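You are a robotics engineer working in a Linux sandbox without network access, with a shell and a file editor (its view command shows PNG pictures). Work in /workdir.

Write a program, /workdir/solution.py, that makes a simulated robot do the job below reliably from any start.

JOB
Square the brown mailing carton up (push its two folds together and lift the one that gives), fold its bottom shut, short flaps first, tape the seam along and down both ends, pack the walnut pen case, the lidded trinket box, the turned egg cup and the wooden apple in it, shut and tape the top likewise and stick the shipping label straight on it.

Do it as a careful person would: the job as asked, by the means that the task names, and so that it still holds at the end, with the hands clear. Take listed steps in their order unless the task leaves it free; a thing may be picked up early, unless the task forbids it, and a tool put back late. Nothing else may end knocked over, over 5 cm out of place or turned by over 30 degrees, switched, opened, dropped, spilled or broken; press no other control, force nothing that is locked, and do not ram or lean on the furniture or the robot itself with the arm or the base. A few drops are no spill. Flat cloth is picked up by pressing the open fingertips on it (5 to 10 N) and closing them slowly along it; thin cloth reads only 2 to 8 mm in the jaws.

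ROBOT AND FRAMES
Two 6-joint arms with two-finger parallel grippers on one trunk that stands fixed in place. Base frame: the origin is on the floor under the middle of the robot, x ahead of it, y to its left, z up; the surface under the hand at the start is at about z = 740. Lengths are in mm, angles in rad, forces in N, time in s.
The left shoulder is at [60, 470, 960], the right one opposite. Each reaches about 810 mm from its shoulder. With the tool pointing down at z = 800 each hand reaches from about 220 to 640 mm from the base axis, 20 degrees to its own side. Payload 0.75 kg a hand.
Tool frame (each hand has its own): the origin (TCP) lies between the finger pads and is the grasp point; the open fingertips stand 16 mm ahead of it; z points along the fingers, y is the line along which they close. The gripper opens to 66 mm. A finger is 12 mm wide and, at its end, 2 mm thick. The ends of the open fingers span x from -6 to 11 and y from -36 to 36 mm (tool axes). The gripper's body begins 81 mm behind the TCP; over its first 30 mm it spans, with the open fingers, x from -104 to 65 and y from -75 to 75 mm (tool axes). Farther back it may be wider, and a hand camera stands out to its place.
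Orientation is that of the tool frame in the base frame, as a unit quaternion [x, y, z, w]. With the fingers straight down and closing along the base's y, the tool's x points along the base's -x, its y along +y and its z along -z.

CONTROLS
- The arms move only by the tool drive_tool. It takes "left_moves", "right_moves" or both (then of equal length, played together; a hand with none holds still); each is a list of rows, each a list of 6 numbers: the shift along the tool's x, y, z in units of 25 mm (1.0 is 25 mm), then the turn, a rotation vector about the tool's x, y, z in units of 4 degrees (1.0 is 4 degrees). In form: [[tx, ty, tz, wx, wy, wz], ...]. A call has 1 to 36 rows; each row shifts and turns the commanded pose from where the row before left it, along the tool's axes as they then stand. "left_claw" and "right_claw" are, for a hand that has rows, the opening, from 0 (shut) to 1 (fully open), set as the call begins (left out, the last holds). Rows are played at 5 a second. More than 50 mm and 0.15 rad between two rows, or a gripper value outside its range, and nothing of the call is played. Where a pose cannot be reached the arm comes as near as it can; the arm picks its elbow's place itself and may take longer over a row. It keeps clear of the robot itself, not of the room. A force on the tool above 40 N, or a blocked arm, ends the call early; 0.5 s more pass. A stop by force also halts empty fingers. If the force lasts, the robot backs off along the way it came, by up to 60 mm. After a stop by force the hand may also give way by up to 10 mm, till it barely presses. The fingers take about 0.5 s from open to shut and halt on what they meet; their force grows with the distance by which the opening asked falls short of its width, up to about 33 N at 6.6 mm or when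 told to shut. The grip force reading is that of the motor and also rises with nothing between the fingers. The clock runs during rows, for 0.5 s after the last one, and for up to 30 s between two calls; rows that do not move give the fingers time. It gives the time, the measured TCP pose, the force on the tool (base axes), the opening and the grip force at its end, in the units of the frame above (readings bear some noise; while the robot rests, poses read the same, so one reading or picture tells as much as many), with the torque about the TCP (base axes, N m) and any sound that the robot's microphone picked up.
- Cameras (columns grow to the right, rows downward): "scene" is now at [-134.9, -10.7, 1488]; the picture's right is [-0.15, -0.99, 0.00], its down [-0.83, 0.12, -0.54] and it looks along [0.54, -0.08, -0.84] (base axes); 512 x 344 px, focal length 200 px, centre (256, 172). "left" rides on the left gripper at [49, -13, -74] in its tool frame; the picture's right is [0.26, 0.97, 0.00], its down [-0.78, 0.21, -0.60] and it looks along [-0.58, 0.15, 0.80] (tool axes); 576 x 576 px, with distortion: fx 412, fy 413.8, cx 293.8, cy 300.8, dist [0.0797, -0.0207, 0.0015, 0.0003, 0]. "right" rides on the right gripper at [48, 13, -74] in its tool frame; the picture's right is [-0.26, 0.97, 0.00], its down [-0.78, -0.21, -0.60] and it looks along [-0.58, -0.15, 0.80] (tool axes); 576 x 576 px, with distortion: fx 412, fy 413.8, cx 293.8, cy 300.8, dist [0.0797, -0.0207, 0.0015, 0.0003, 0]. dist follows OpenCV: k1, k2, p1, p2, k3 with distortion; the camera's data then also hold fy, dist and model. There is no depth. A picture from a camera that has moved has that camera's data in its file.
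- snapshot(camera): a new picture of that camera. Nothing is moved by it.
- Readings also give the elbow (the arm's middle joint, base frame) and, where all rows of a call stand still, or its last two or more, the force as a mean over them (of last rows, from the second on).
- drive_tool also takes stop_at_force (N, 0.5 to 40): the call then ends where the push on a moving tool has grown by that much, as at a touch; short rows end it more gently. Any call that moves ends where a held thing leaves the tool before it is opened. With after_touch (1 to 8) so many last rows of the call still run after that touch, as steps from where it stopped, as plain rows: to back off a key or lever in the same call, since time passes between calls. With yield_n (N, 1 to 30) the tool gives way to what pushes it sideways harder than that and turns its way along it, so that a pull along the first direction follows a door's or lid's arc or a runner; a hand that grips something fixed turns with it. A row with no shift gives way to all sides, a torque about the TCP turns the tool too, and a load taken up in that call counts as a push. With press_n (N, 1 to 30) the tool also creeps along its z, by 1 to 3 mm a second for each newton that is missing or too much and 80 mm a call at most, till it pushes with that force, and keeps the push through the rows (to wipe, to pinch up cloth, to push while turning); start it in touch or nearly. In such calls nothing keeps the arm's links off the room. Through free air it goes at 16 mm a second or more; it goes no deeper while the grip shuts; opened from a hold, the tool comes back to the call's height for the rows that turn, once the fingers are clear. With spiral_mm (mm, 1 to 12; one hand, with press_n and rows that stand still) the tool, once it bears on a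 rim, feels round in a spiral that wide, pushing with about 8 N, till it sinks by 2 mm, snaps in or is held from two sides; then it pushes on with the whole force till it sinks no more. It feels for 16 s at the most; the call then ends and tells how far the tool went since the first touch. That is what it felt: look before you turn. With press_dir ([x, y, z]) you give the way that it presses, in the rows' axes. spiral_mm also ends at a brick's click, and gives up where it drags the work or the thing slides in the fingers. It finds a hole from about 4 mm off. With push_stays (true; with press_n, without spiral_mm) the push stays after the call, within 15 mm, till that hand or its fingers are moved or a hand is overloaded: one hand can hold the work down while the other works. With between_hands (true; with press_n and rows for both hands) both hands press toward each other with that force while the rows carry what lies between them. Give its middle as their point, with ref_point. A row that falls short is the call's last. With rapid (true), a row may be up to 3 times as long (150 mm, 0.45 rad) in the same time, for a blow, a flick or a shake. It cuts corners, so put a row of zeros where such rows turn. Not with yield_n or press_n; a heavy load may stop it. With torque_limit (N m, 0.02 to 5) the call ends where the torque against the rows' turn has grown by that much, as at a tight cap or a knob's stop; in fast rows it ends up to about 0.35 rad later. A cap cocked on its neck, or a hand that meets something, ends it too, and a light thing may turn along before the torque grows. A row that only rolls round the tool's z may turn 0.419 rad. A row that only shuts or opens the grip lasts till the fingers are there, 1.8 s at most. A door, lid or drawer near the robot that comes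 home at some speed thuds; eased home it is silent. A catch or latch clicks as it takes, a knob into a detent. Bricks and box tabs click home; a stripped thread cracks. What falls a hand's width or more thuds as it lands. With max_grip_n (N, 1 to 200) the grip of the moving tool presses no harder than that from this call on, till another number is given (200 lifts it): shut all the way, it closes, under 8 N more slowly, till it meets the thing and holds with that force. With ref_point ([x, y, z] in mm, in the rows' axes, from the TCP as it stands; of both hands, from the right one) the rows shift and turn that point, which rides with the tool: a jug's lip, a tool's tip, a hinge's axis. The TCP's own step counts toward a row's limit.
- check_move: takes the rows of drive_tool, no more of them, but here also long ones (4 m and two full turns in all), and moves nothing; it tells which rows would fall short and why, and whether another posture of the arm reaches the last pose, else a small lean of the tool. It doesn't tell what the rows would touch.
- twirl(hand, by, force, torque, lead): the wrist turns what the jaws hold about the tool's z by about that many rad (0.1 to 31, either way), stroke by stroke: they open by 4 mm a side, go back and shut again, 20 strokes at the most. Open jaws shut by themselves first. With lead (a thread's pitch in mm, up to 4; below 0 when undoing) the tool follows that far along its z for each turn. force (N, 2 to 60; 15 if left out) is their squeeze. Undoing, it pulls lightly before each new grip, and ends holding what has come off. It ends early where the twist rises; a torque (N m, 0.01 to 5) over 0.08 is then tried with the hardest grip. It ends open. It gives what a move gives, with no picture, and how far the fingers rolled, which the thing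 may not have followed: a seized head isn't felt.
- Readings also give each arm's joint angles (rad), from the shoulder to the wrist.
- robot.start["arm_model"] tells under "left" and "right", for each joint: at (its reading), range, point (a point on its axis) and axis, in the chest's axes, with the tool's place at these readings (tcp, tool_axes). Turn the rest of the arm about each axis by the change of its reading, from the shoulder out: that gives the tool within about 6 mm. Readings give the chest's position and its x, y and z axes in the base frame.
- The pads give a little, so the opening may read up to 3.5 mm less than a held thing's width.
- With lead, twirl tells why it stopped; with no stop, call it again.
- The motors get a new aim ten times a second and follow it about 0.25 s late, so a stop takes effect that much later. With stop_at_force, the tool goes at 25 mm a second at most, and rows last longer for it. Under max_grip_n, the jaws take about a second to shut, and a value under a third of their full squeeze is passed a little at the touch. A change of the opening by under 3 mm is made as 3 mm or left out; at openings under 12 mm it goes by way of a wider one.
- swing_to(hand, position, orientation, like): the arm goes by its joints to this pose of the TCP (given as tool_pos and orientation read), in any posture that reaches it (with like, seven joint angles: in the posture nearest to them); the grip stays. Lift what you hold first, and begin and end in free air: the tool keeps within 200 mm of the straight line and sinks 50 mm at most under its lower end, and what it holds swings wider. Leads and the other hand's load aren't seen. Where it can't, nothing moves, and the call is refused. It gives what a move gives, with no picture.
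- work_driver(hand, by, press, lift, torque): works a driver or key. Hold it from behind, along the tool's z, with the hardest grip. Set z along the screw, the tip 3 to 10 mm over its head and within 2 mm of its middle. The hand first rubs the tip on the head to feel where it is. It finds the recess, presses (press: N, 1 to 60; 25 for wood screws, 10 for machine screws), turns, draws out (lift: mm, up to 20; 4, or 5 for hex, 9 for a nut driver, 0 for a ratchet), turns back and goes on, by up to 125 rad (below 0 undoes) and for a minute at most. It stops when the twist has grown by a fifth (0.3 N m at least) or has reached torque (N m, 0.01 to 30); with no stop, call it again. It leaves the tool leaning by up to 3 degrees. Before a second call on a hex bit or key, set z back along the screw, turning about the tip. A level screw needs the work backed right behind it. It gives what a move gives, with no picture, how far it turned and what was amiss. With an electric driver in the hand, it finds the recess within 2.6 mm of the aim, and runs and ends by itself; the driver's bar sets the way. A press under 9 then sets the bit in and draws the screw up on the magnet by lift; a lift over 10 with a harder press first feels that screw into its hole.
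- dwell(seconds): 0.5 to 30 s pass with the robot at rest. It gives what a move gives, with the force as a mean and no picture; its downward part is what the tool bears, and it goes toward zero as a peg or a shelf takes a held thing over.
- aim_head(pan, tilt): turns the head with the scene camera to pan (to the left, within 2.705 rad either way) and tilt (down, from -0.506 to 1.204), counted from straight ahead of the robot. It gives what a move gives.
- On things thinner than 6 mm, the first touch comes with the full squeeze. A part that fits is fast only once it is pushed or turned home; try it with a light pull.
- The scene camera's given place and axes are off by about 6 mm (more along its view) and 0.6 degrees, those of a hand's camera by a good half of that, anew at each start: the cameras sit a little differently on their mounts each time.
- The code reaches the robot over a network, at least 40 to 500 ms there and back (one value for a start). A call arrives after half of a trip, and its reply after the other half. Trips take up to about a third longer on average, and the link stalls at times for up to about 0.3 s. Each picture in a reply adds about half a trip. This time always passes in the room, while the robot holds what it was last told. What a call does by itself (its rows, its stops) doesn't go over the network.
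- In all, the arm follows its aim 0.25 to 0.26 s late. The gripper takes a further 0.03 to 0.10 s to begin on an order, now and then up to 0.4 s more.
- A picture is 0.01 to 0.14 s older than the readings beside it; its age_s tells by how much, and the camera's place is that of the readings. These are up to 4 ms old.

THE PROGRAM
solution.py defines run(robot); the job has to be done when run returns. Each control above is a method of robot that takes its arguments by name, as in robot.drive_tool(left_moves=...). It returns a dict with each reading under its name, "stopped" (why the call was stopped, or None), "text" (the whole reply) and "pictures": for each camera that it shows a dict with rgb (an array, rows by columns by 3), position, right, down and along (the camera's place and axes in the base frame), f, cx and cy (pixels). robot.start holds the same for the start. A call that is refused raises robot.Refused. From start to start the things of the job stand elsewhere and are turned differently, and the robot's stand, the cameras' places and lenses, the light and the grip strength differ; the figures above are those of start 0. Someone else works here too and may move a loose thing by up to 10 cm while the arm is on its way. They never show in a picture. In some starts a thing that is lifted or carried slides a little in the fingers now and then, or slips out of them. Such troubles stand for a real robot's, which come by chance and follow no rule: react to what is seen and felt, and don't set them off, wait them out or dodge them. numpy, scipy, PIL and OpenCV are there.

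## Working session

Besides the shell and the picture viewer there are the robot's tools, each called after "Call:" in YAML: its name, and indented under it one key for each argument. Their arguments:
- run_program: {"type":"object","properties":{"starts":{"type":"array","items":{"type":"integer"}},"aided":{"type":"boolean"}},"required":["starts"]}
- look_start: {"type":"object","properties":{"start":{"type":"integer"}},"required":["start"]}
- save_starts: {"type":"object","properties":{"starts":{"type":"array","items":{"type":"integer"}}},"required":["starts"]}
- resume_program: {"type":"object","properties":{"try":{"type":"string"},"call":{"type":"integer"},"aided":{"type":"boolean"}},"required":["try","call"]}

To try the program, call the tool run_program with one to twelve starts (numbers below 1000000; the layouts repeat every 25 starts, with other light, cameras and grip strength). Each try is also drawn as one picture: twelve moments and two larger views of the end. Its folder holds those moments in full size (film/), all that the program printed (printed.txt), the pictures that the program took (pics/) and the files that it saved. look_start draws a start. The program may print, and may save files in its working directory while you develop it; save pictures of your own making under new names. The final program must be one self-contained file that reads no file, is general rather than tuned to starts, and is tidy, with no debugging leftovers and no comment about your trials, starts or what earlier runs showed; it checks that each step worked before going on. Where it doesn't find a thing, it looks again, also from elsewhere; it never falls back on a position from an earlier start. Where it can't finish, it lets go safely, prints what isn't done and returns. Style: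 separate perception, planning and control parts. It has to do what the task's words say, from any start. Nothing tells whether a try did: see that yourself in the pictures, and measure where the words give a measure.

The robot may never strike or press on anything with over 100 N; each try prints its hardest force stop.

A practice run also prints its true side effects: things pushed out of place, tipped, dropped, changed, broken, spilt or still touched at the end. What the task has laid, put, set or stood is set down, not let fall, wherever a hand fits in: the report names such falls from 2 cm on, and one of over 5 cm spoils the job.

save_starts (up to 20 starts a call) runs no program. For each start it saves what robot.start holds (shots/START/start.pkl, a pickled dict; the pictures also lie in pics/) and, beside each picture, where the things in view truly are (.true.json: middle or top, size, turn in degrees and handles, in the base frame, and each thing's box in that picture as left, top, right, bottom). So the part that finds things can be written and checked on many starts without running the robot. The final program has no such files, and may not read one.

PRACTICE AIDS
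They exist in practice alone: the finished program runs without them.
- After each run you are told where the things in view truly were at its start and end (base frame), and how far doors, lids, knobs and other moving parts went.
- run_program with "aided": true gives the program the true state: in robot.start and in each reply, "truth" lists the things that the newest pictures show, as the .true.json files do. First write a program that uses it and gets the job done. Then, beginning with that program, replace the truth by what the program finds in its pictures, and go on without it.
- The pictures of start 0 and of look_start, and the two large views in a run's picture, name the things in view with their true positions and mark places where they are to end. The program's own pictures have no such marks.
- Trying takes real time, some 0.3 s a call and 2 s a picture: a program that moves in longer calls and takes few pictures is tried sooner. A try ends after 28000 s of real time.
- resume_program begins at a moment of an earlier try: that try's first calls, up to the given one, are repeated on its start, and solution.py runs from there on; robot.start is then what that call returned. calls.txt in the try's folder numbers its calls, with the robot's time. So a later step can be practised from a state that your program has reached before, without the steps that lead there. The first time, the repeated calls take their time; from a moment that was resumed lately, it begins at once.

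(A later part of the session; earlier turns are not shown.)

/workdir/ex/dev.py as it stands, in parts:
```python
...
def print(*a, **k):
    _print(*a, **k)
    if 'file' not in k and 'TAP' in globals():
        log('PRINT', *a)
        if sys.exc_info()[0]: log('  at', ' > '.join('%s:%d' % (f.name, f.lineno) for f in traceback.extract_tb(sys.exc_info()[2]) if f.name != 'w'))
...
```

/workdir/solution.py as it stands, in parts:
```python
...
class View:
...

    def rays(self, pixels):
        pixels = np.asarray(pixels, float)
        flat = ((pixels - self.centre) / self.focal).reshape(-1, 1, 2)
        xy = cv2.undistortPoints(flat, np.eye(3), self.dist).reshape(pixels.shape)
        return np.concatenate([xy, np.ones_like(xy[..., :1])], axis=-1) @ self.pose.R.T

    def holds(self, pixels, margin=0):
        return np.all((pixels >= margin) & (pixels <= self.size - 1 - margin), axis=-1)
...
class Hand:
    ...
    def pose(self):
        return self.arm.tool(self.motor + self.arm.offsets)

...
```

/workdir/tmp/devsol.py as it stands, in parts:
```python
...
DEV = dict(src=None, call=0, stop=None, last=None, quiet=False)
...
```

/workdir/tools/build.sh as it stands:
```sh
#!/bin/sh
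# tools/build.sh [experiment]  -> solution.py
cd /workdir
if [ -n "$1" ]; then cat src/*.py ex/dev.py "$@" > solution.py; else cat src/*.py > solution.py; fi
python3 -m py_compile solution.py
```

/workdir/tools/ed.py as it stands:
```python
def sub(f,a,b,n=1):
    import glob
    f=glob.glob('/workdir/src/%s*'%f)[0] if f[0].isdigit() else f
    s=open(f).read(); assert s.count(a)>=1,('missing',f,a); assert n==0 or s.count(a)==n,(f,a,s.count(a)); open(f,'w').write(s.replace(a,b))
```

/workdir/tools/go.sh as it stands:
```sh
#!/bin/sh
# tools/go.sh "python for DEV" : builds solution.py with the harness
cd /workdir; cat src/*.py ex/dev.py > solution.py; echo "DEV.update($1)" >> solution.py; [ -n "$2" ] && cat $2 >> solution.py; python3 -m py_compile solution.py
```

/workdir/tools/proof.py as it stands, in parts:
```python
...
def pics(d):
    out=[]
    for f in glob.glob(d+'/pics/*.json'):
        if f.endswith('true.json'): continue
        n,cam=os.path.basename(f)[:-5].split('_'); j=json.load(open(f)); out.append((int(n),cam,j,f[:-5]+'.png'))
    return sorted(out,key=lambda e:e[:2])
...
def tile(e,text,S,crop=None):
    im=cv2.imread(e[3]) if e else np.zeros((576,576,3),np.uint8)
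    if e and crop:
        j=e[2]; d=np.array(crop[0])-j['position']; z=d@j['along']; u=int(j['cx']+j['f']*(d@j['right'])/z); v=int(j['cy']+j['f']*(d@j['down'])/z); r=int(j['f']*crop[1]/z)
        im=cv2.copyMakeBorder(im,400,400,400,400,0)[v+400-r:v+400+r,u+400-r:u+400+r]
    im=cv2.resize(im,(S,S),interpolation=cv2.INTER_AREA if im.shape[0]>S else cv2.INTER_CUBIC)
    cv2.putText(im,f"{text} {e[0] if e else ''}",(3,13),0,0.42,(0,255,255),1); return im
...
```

View /workdir/tmp/m1.png

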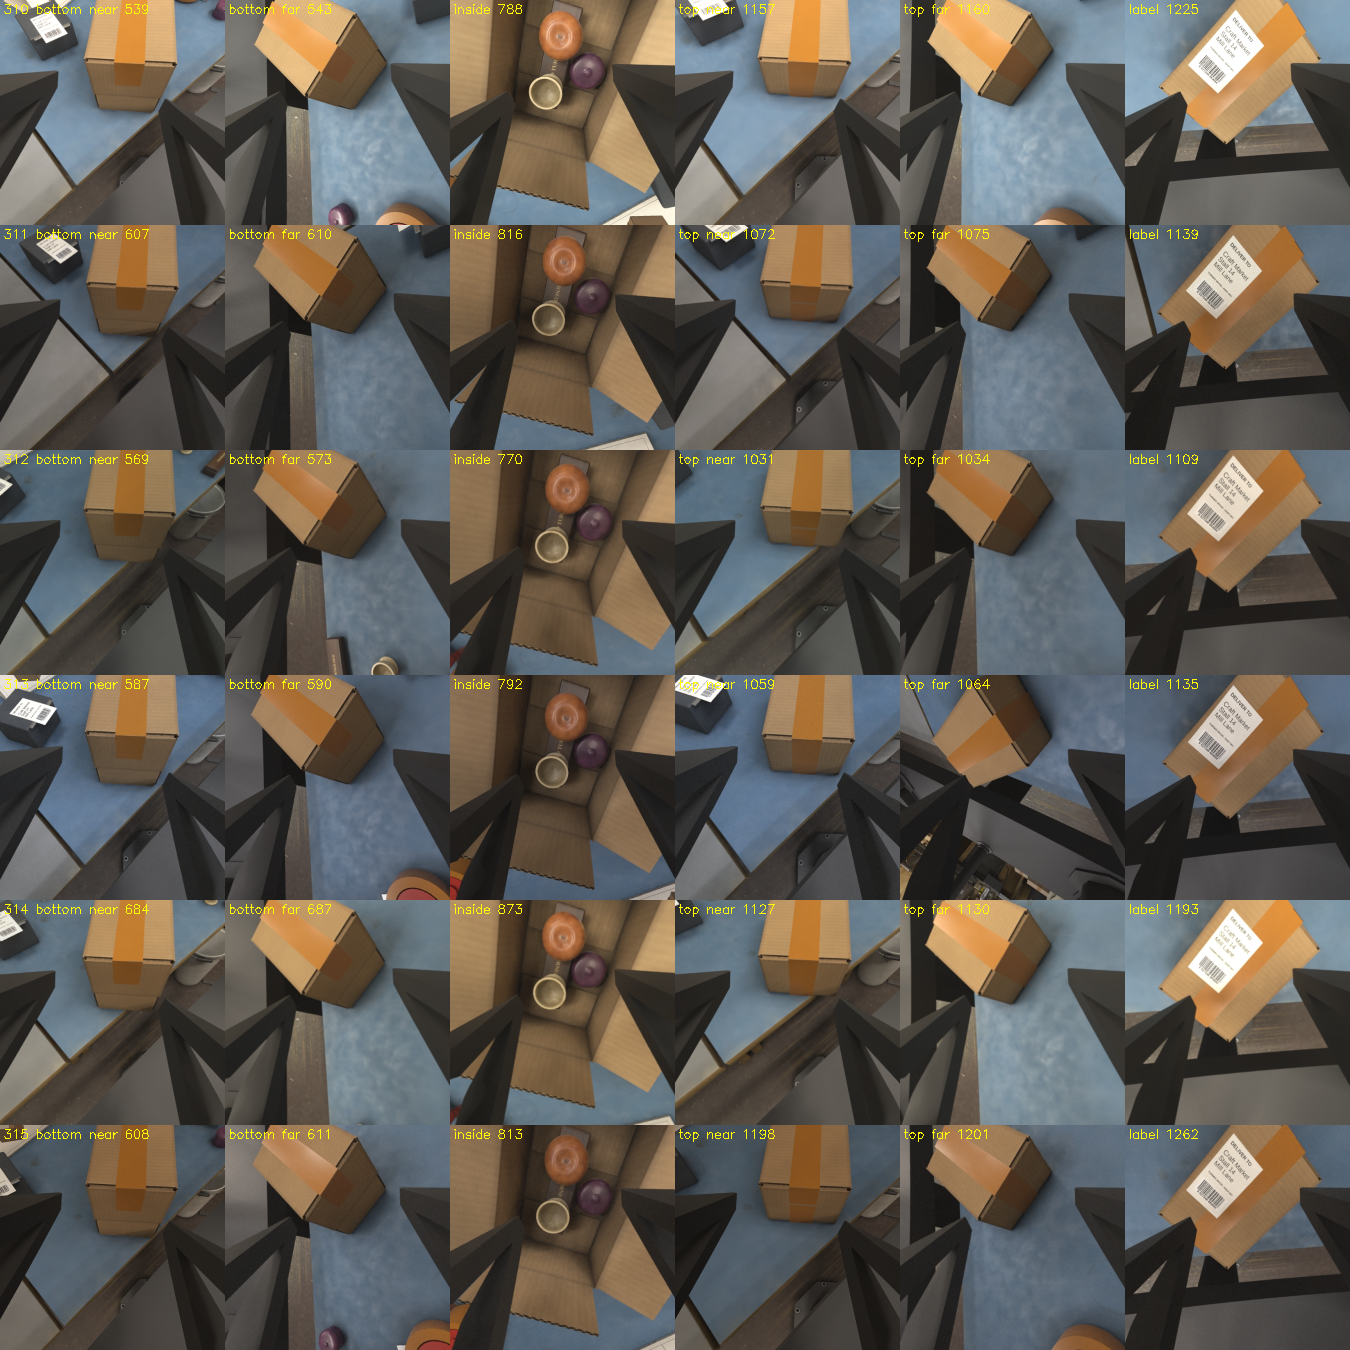

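View /workdir/tmp/m2.png

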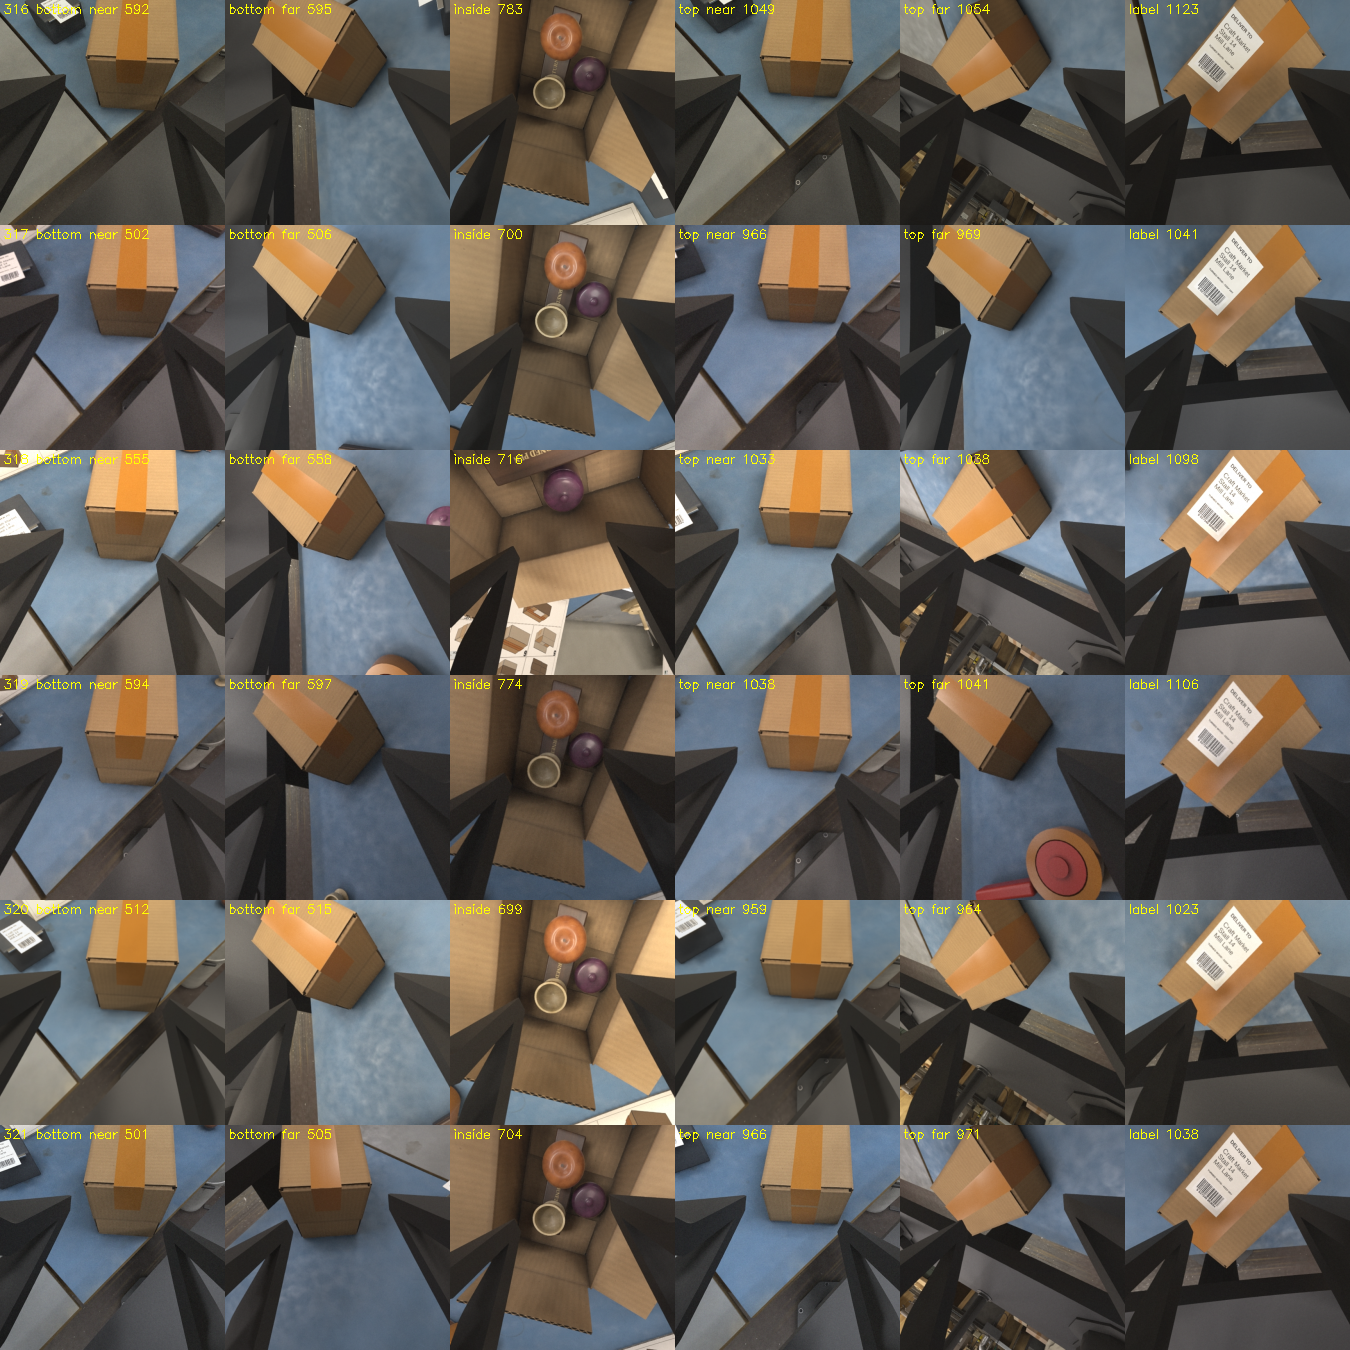

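```bash
cd /workdir && python3 - <<'E'
import sys; sys.path.insert(0,'tools')
from ed import sub
sub('30','''    def rays(self, pixels):
        pixels = np.asarray(pixels, float)
        flat = ((pixels - self.centre) / self.focal).reshape(-1, 1, 2)
        xy = cv2.undistortPoints(flat, np.eye(3), self.dist).reshape(pixels.shape)
        return np.concatenate([xy, np.ones_like(xy[..., :1])], axis=-1) @ self.pose.R.T

''','')
E
tools/build.sh; python3 - <<'E'
import ast,sys
t=ast.parse(open('solution.py').read())
attrs={n.attr for n in ast.walk(t) if isinstance(n,ast.Attribute) and isinstance(n.ctx,ast.Load)}
names={n.id for n in ast.walk(t) if isinstance(n,ast.Name) and isinstance(n.ctx,ast.Load)}
for c in t.body:
    if isinstance(c,ast.ClassDef):
        for f in c.body:
            if isinstance(f,ast.FunctionDef) and f.name not in attrs and not f.name.startswith('__'): print('method',c.name,f.name)
    if isinstance(c,(ast.FunctionDef,ast.ClassDef)) and c.name not in names: print('def',c.name)
    if isinstance(c,ast.Assign):
        for n in ast.walk(c.targets[0]):
            if isinstance(n,ast.Name) and n.id not in names: print('const',n.id)
print('attrs',{n.attr for n in ast.walk(t) if isinstance(n,ast.Attribute) and isinstance(n.ctx,ast.Store)}-attrs)
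for f in ast.walk(t):
    if isinstance(f,ast.FunctionDef):
        ld={n.id for n in ast.walk(f) if isinstance(n,ast.Name) and isinstance(n.ctx,ast.Load)}
        un={n.id for n in ast.walk(f) if isinstance(n,ast.Name) and isinstance(n.ctx,ast.Store)}|{a.arg for a in f.args.args}
        if un-ld-{'_','self'}: print('local',f.name,un-ld-{'_','self'})
sys.argv=['x']
exec(open('tools/proof.py').read().split('rows=[]')[0])
L=[e for e in pics('runs/105_start318') if e[1]!='scene' and 716<e[0]<830 and e[2]['position'][2]<1100]
cv2.imwrite('tmp/m.png',np.hstack([tile(e,'318'+e[1][0],230) for e in L[-6:]]))
E
grep -c "\.rays(" ex/dev.py; tools/go.sh "tries=3,src='100_211',call=189,last='make room'"
```

```text
def run
attrs set()
0
```

View /workdir/tmp/m.png

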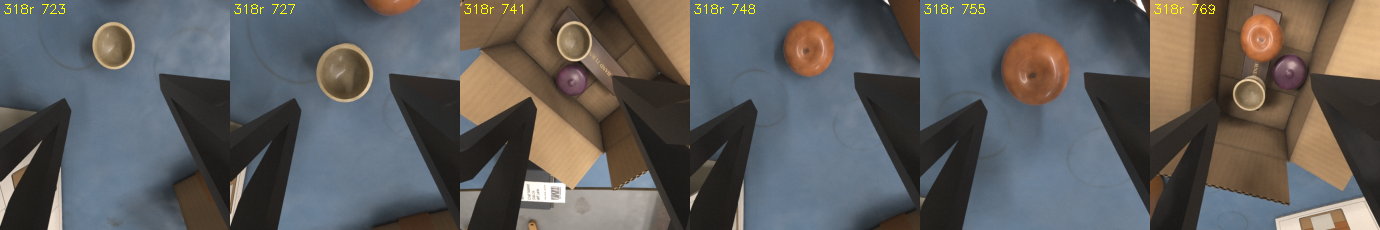

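```bash
cd /workdir && tools/go.sh "tries=5,src='100_211',call=189,last='make room'"
```

```text
(no output)
```

Call:
resume_program:
  try: "100_start211"
  call: 189
  aided: true

```text
start 211: the program ran to its end; ended at 639 s after 143 calls; force stops 0; side effects: none; picture: runs/106_start211/film.png
truly, at the start (base frame, mm): walnut pen case middle [630.0, -247.0, 753.0], turned -169.0 degrees; brown mailing carton inside top [368.0, -306.0, 813.0], turned -71.0 degrees; lidded trinket box middle [427.0, -101.0, 761.0], turned -133.0 degrees; turned egg cup middle [299.0, -24.0, 761.0], turned 43.0 degrees; wooden apple middle [432.0, 25.0, 760.0], turned -91.0 degrees; shipping label middle [574.0, -8.0, 815.0], turned -86.0 degrees; brown mailing carton back bottom flap middle [376.0, -452.0, 751.0], turned to 0.0 degrees (shut 90.0, open 0.0); brown mailing carton back wall middle [457.0, -423.0, 751.0], turned to 178.0 degrees (shut 90.0, open 0.0); label feeder middle [607.0, -6.0, 777.0], turned -86.0 degrees; brown mailing carton front bottom flap middle [329.0, -320.0, 742.0], turned to 0.0 degrees (shut 90.0, open 0.0); brown mailing carton left bottom flap middle [321.0, -286.0, 748.0], turned to 0.0 degrees (shut 90.0, open 0.0); brown mailing carton back top flap middle [538.0, -394.0, 751.0], turned to 0.0 degrees (shut 90.0, open 0.0); brown mailing carton left wall middle [399.0, -258.0, 748.0], turned to 2.0 degrees (shut 90.0, open 0.0); brown mailing carton left top flap middle [476.0, -231.0, 748.0], turned to 0.0 degrees (shut 90.0, open 0.0); red tape gun middle [483.0, -658.0, 769.0], turned 11.0 degrees; brown mailing carton front top flap middle [492.0, -263.0, 742.0], turned to 0.0 degrees (shut 90.0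, open 0.0)
truly, at the end (base frame, mm): brown mailing carton middle [402.0, -200.0, 742.0], turned -78.0 degrees; walnut pen case middle [344.0, -604.0, 753.0], turned 155.0 degrees; brown mailing carton inside top [359.0, -209.0, 813.0], turned -78.0 degrees; lidded trinket box middle [624.0, -392.0, 761.0], turned -113.0 degrees; turned egg cup middle [285.0, -440.0, 761.0], turned 90.0 degrees; wooden apple middle [582.0, -556.0, 760.0], turned 89.0 degrees; shipping label middle [574.0, -8.0, 815.0], turned -86.0 degrees
truly, parts that move: brown mailing carton back bottom flap turns from 90 (shut) to 0 (open) degrees: 0 at the start, 0 to 0 on the way, 0 at the end; brown mailing carton back wall turns from 90 (shut) to 0 (open) degrees: 178 at the start, 178 to 178 on the way, 178 at the end; brown mailing carton front bottom flap turns from 90 (shut) to 0 (open) degrees: 0 at the start, 0 to 0.2 on the way, 0.2 at the end; brown mailing carton left bottom flap turns from 90 (shut) to 0 (open) degrees: 0 at the start, 0 to 0 on the way, 0 at the end; brown mailing carton back top flap turns from 90 (shut) to 0 (open) degrees: 0 at the start, 0 to 0.8 on the way, 0.4 at the end; brown mailing carton left wall turns from 90 (shut) to 0 (open) degrees: 2 at the start, 2 to 2 on the way, 2 at the end; brown mailing carton left top flap turns from 90 (shut) to 0 (open) degrees: 0 at the start, 0 to 0 on the way, 0 at the end; brown mailing carton front top flap turns from 90 (shut) to 0 (open) degrees: 0 at the start, 0 to 0.3 on the way, 0.3 at the end
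Trouble with the step 'make room': a move was stopped (stopped in row 7 (right hand): the held thing left the tool; the commanded pose is now the measured one).
failed at call 62
Trouble with the step 'make room': the pen case isn't to be seen.
failed at call 149
Trouble with the step 'make room': the pen case stood on its narrow side.
failed at call 197
ended at call 332
```

```bash
cd /workdir && tools/build.sh; diff runs/105_start310/solution.py solution.py; grep -c "DEV\|truth" solution.py; rm -rf tmp/src_107; cp -r src tmp/src_107
```

```text
489,494d488
<     def rays(self, pixels):
<         pixels = np.asarray(pixels, float)
<         flat = ((pixels - self.centre) / self.focal).reshape(-1, 1, 2)
<         xy = cv2.undistortPoints(flat, np.eye(3), self.dist).reshape(pixels.shape)
<         return np.concatenate([xy, np.ones_like(xy[..., :1])], axis=-1) @ self.pose.R.T
< 
0
```

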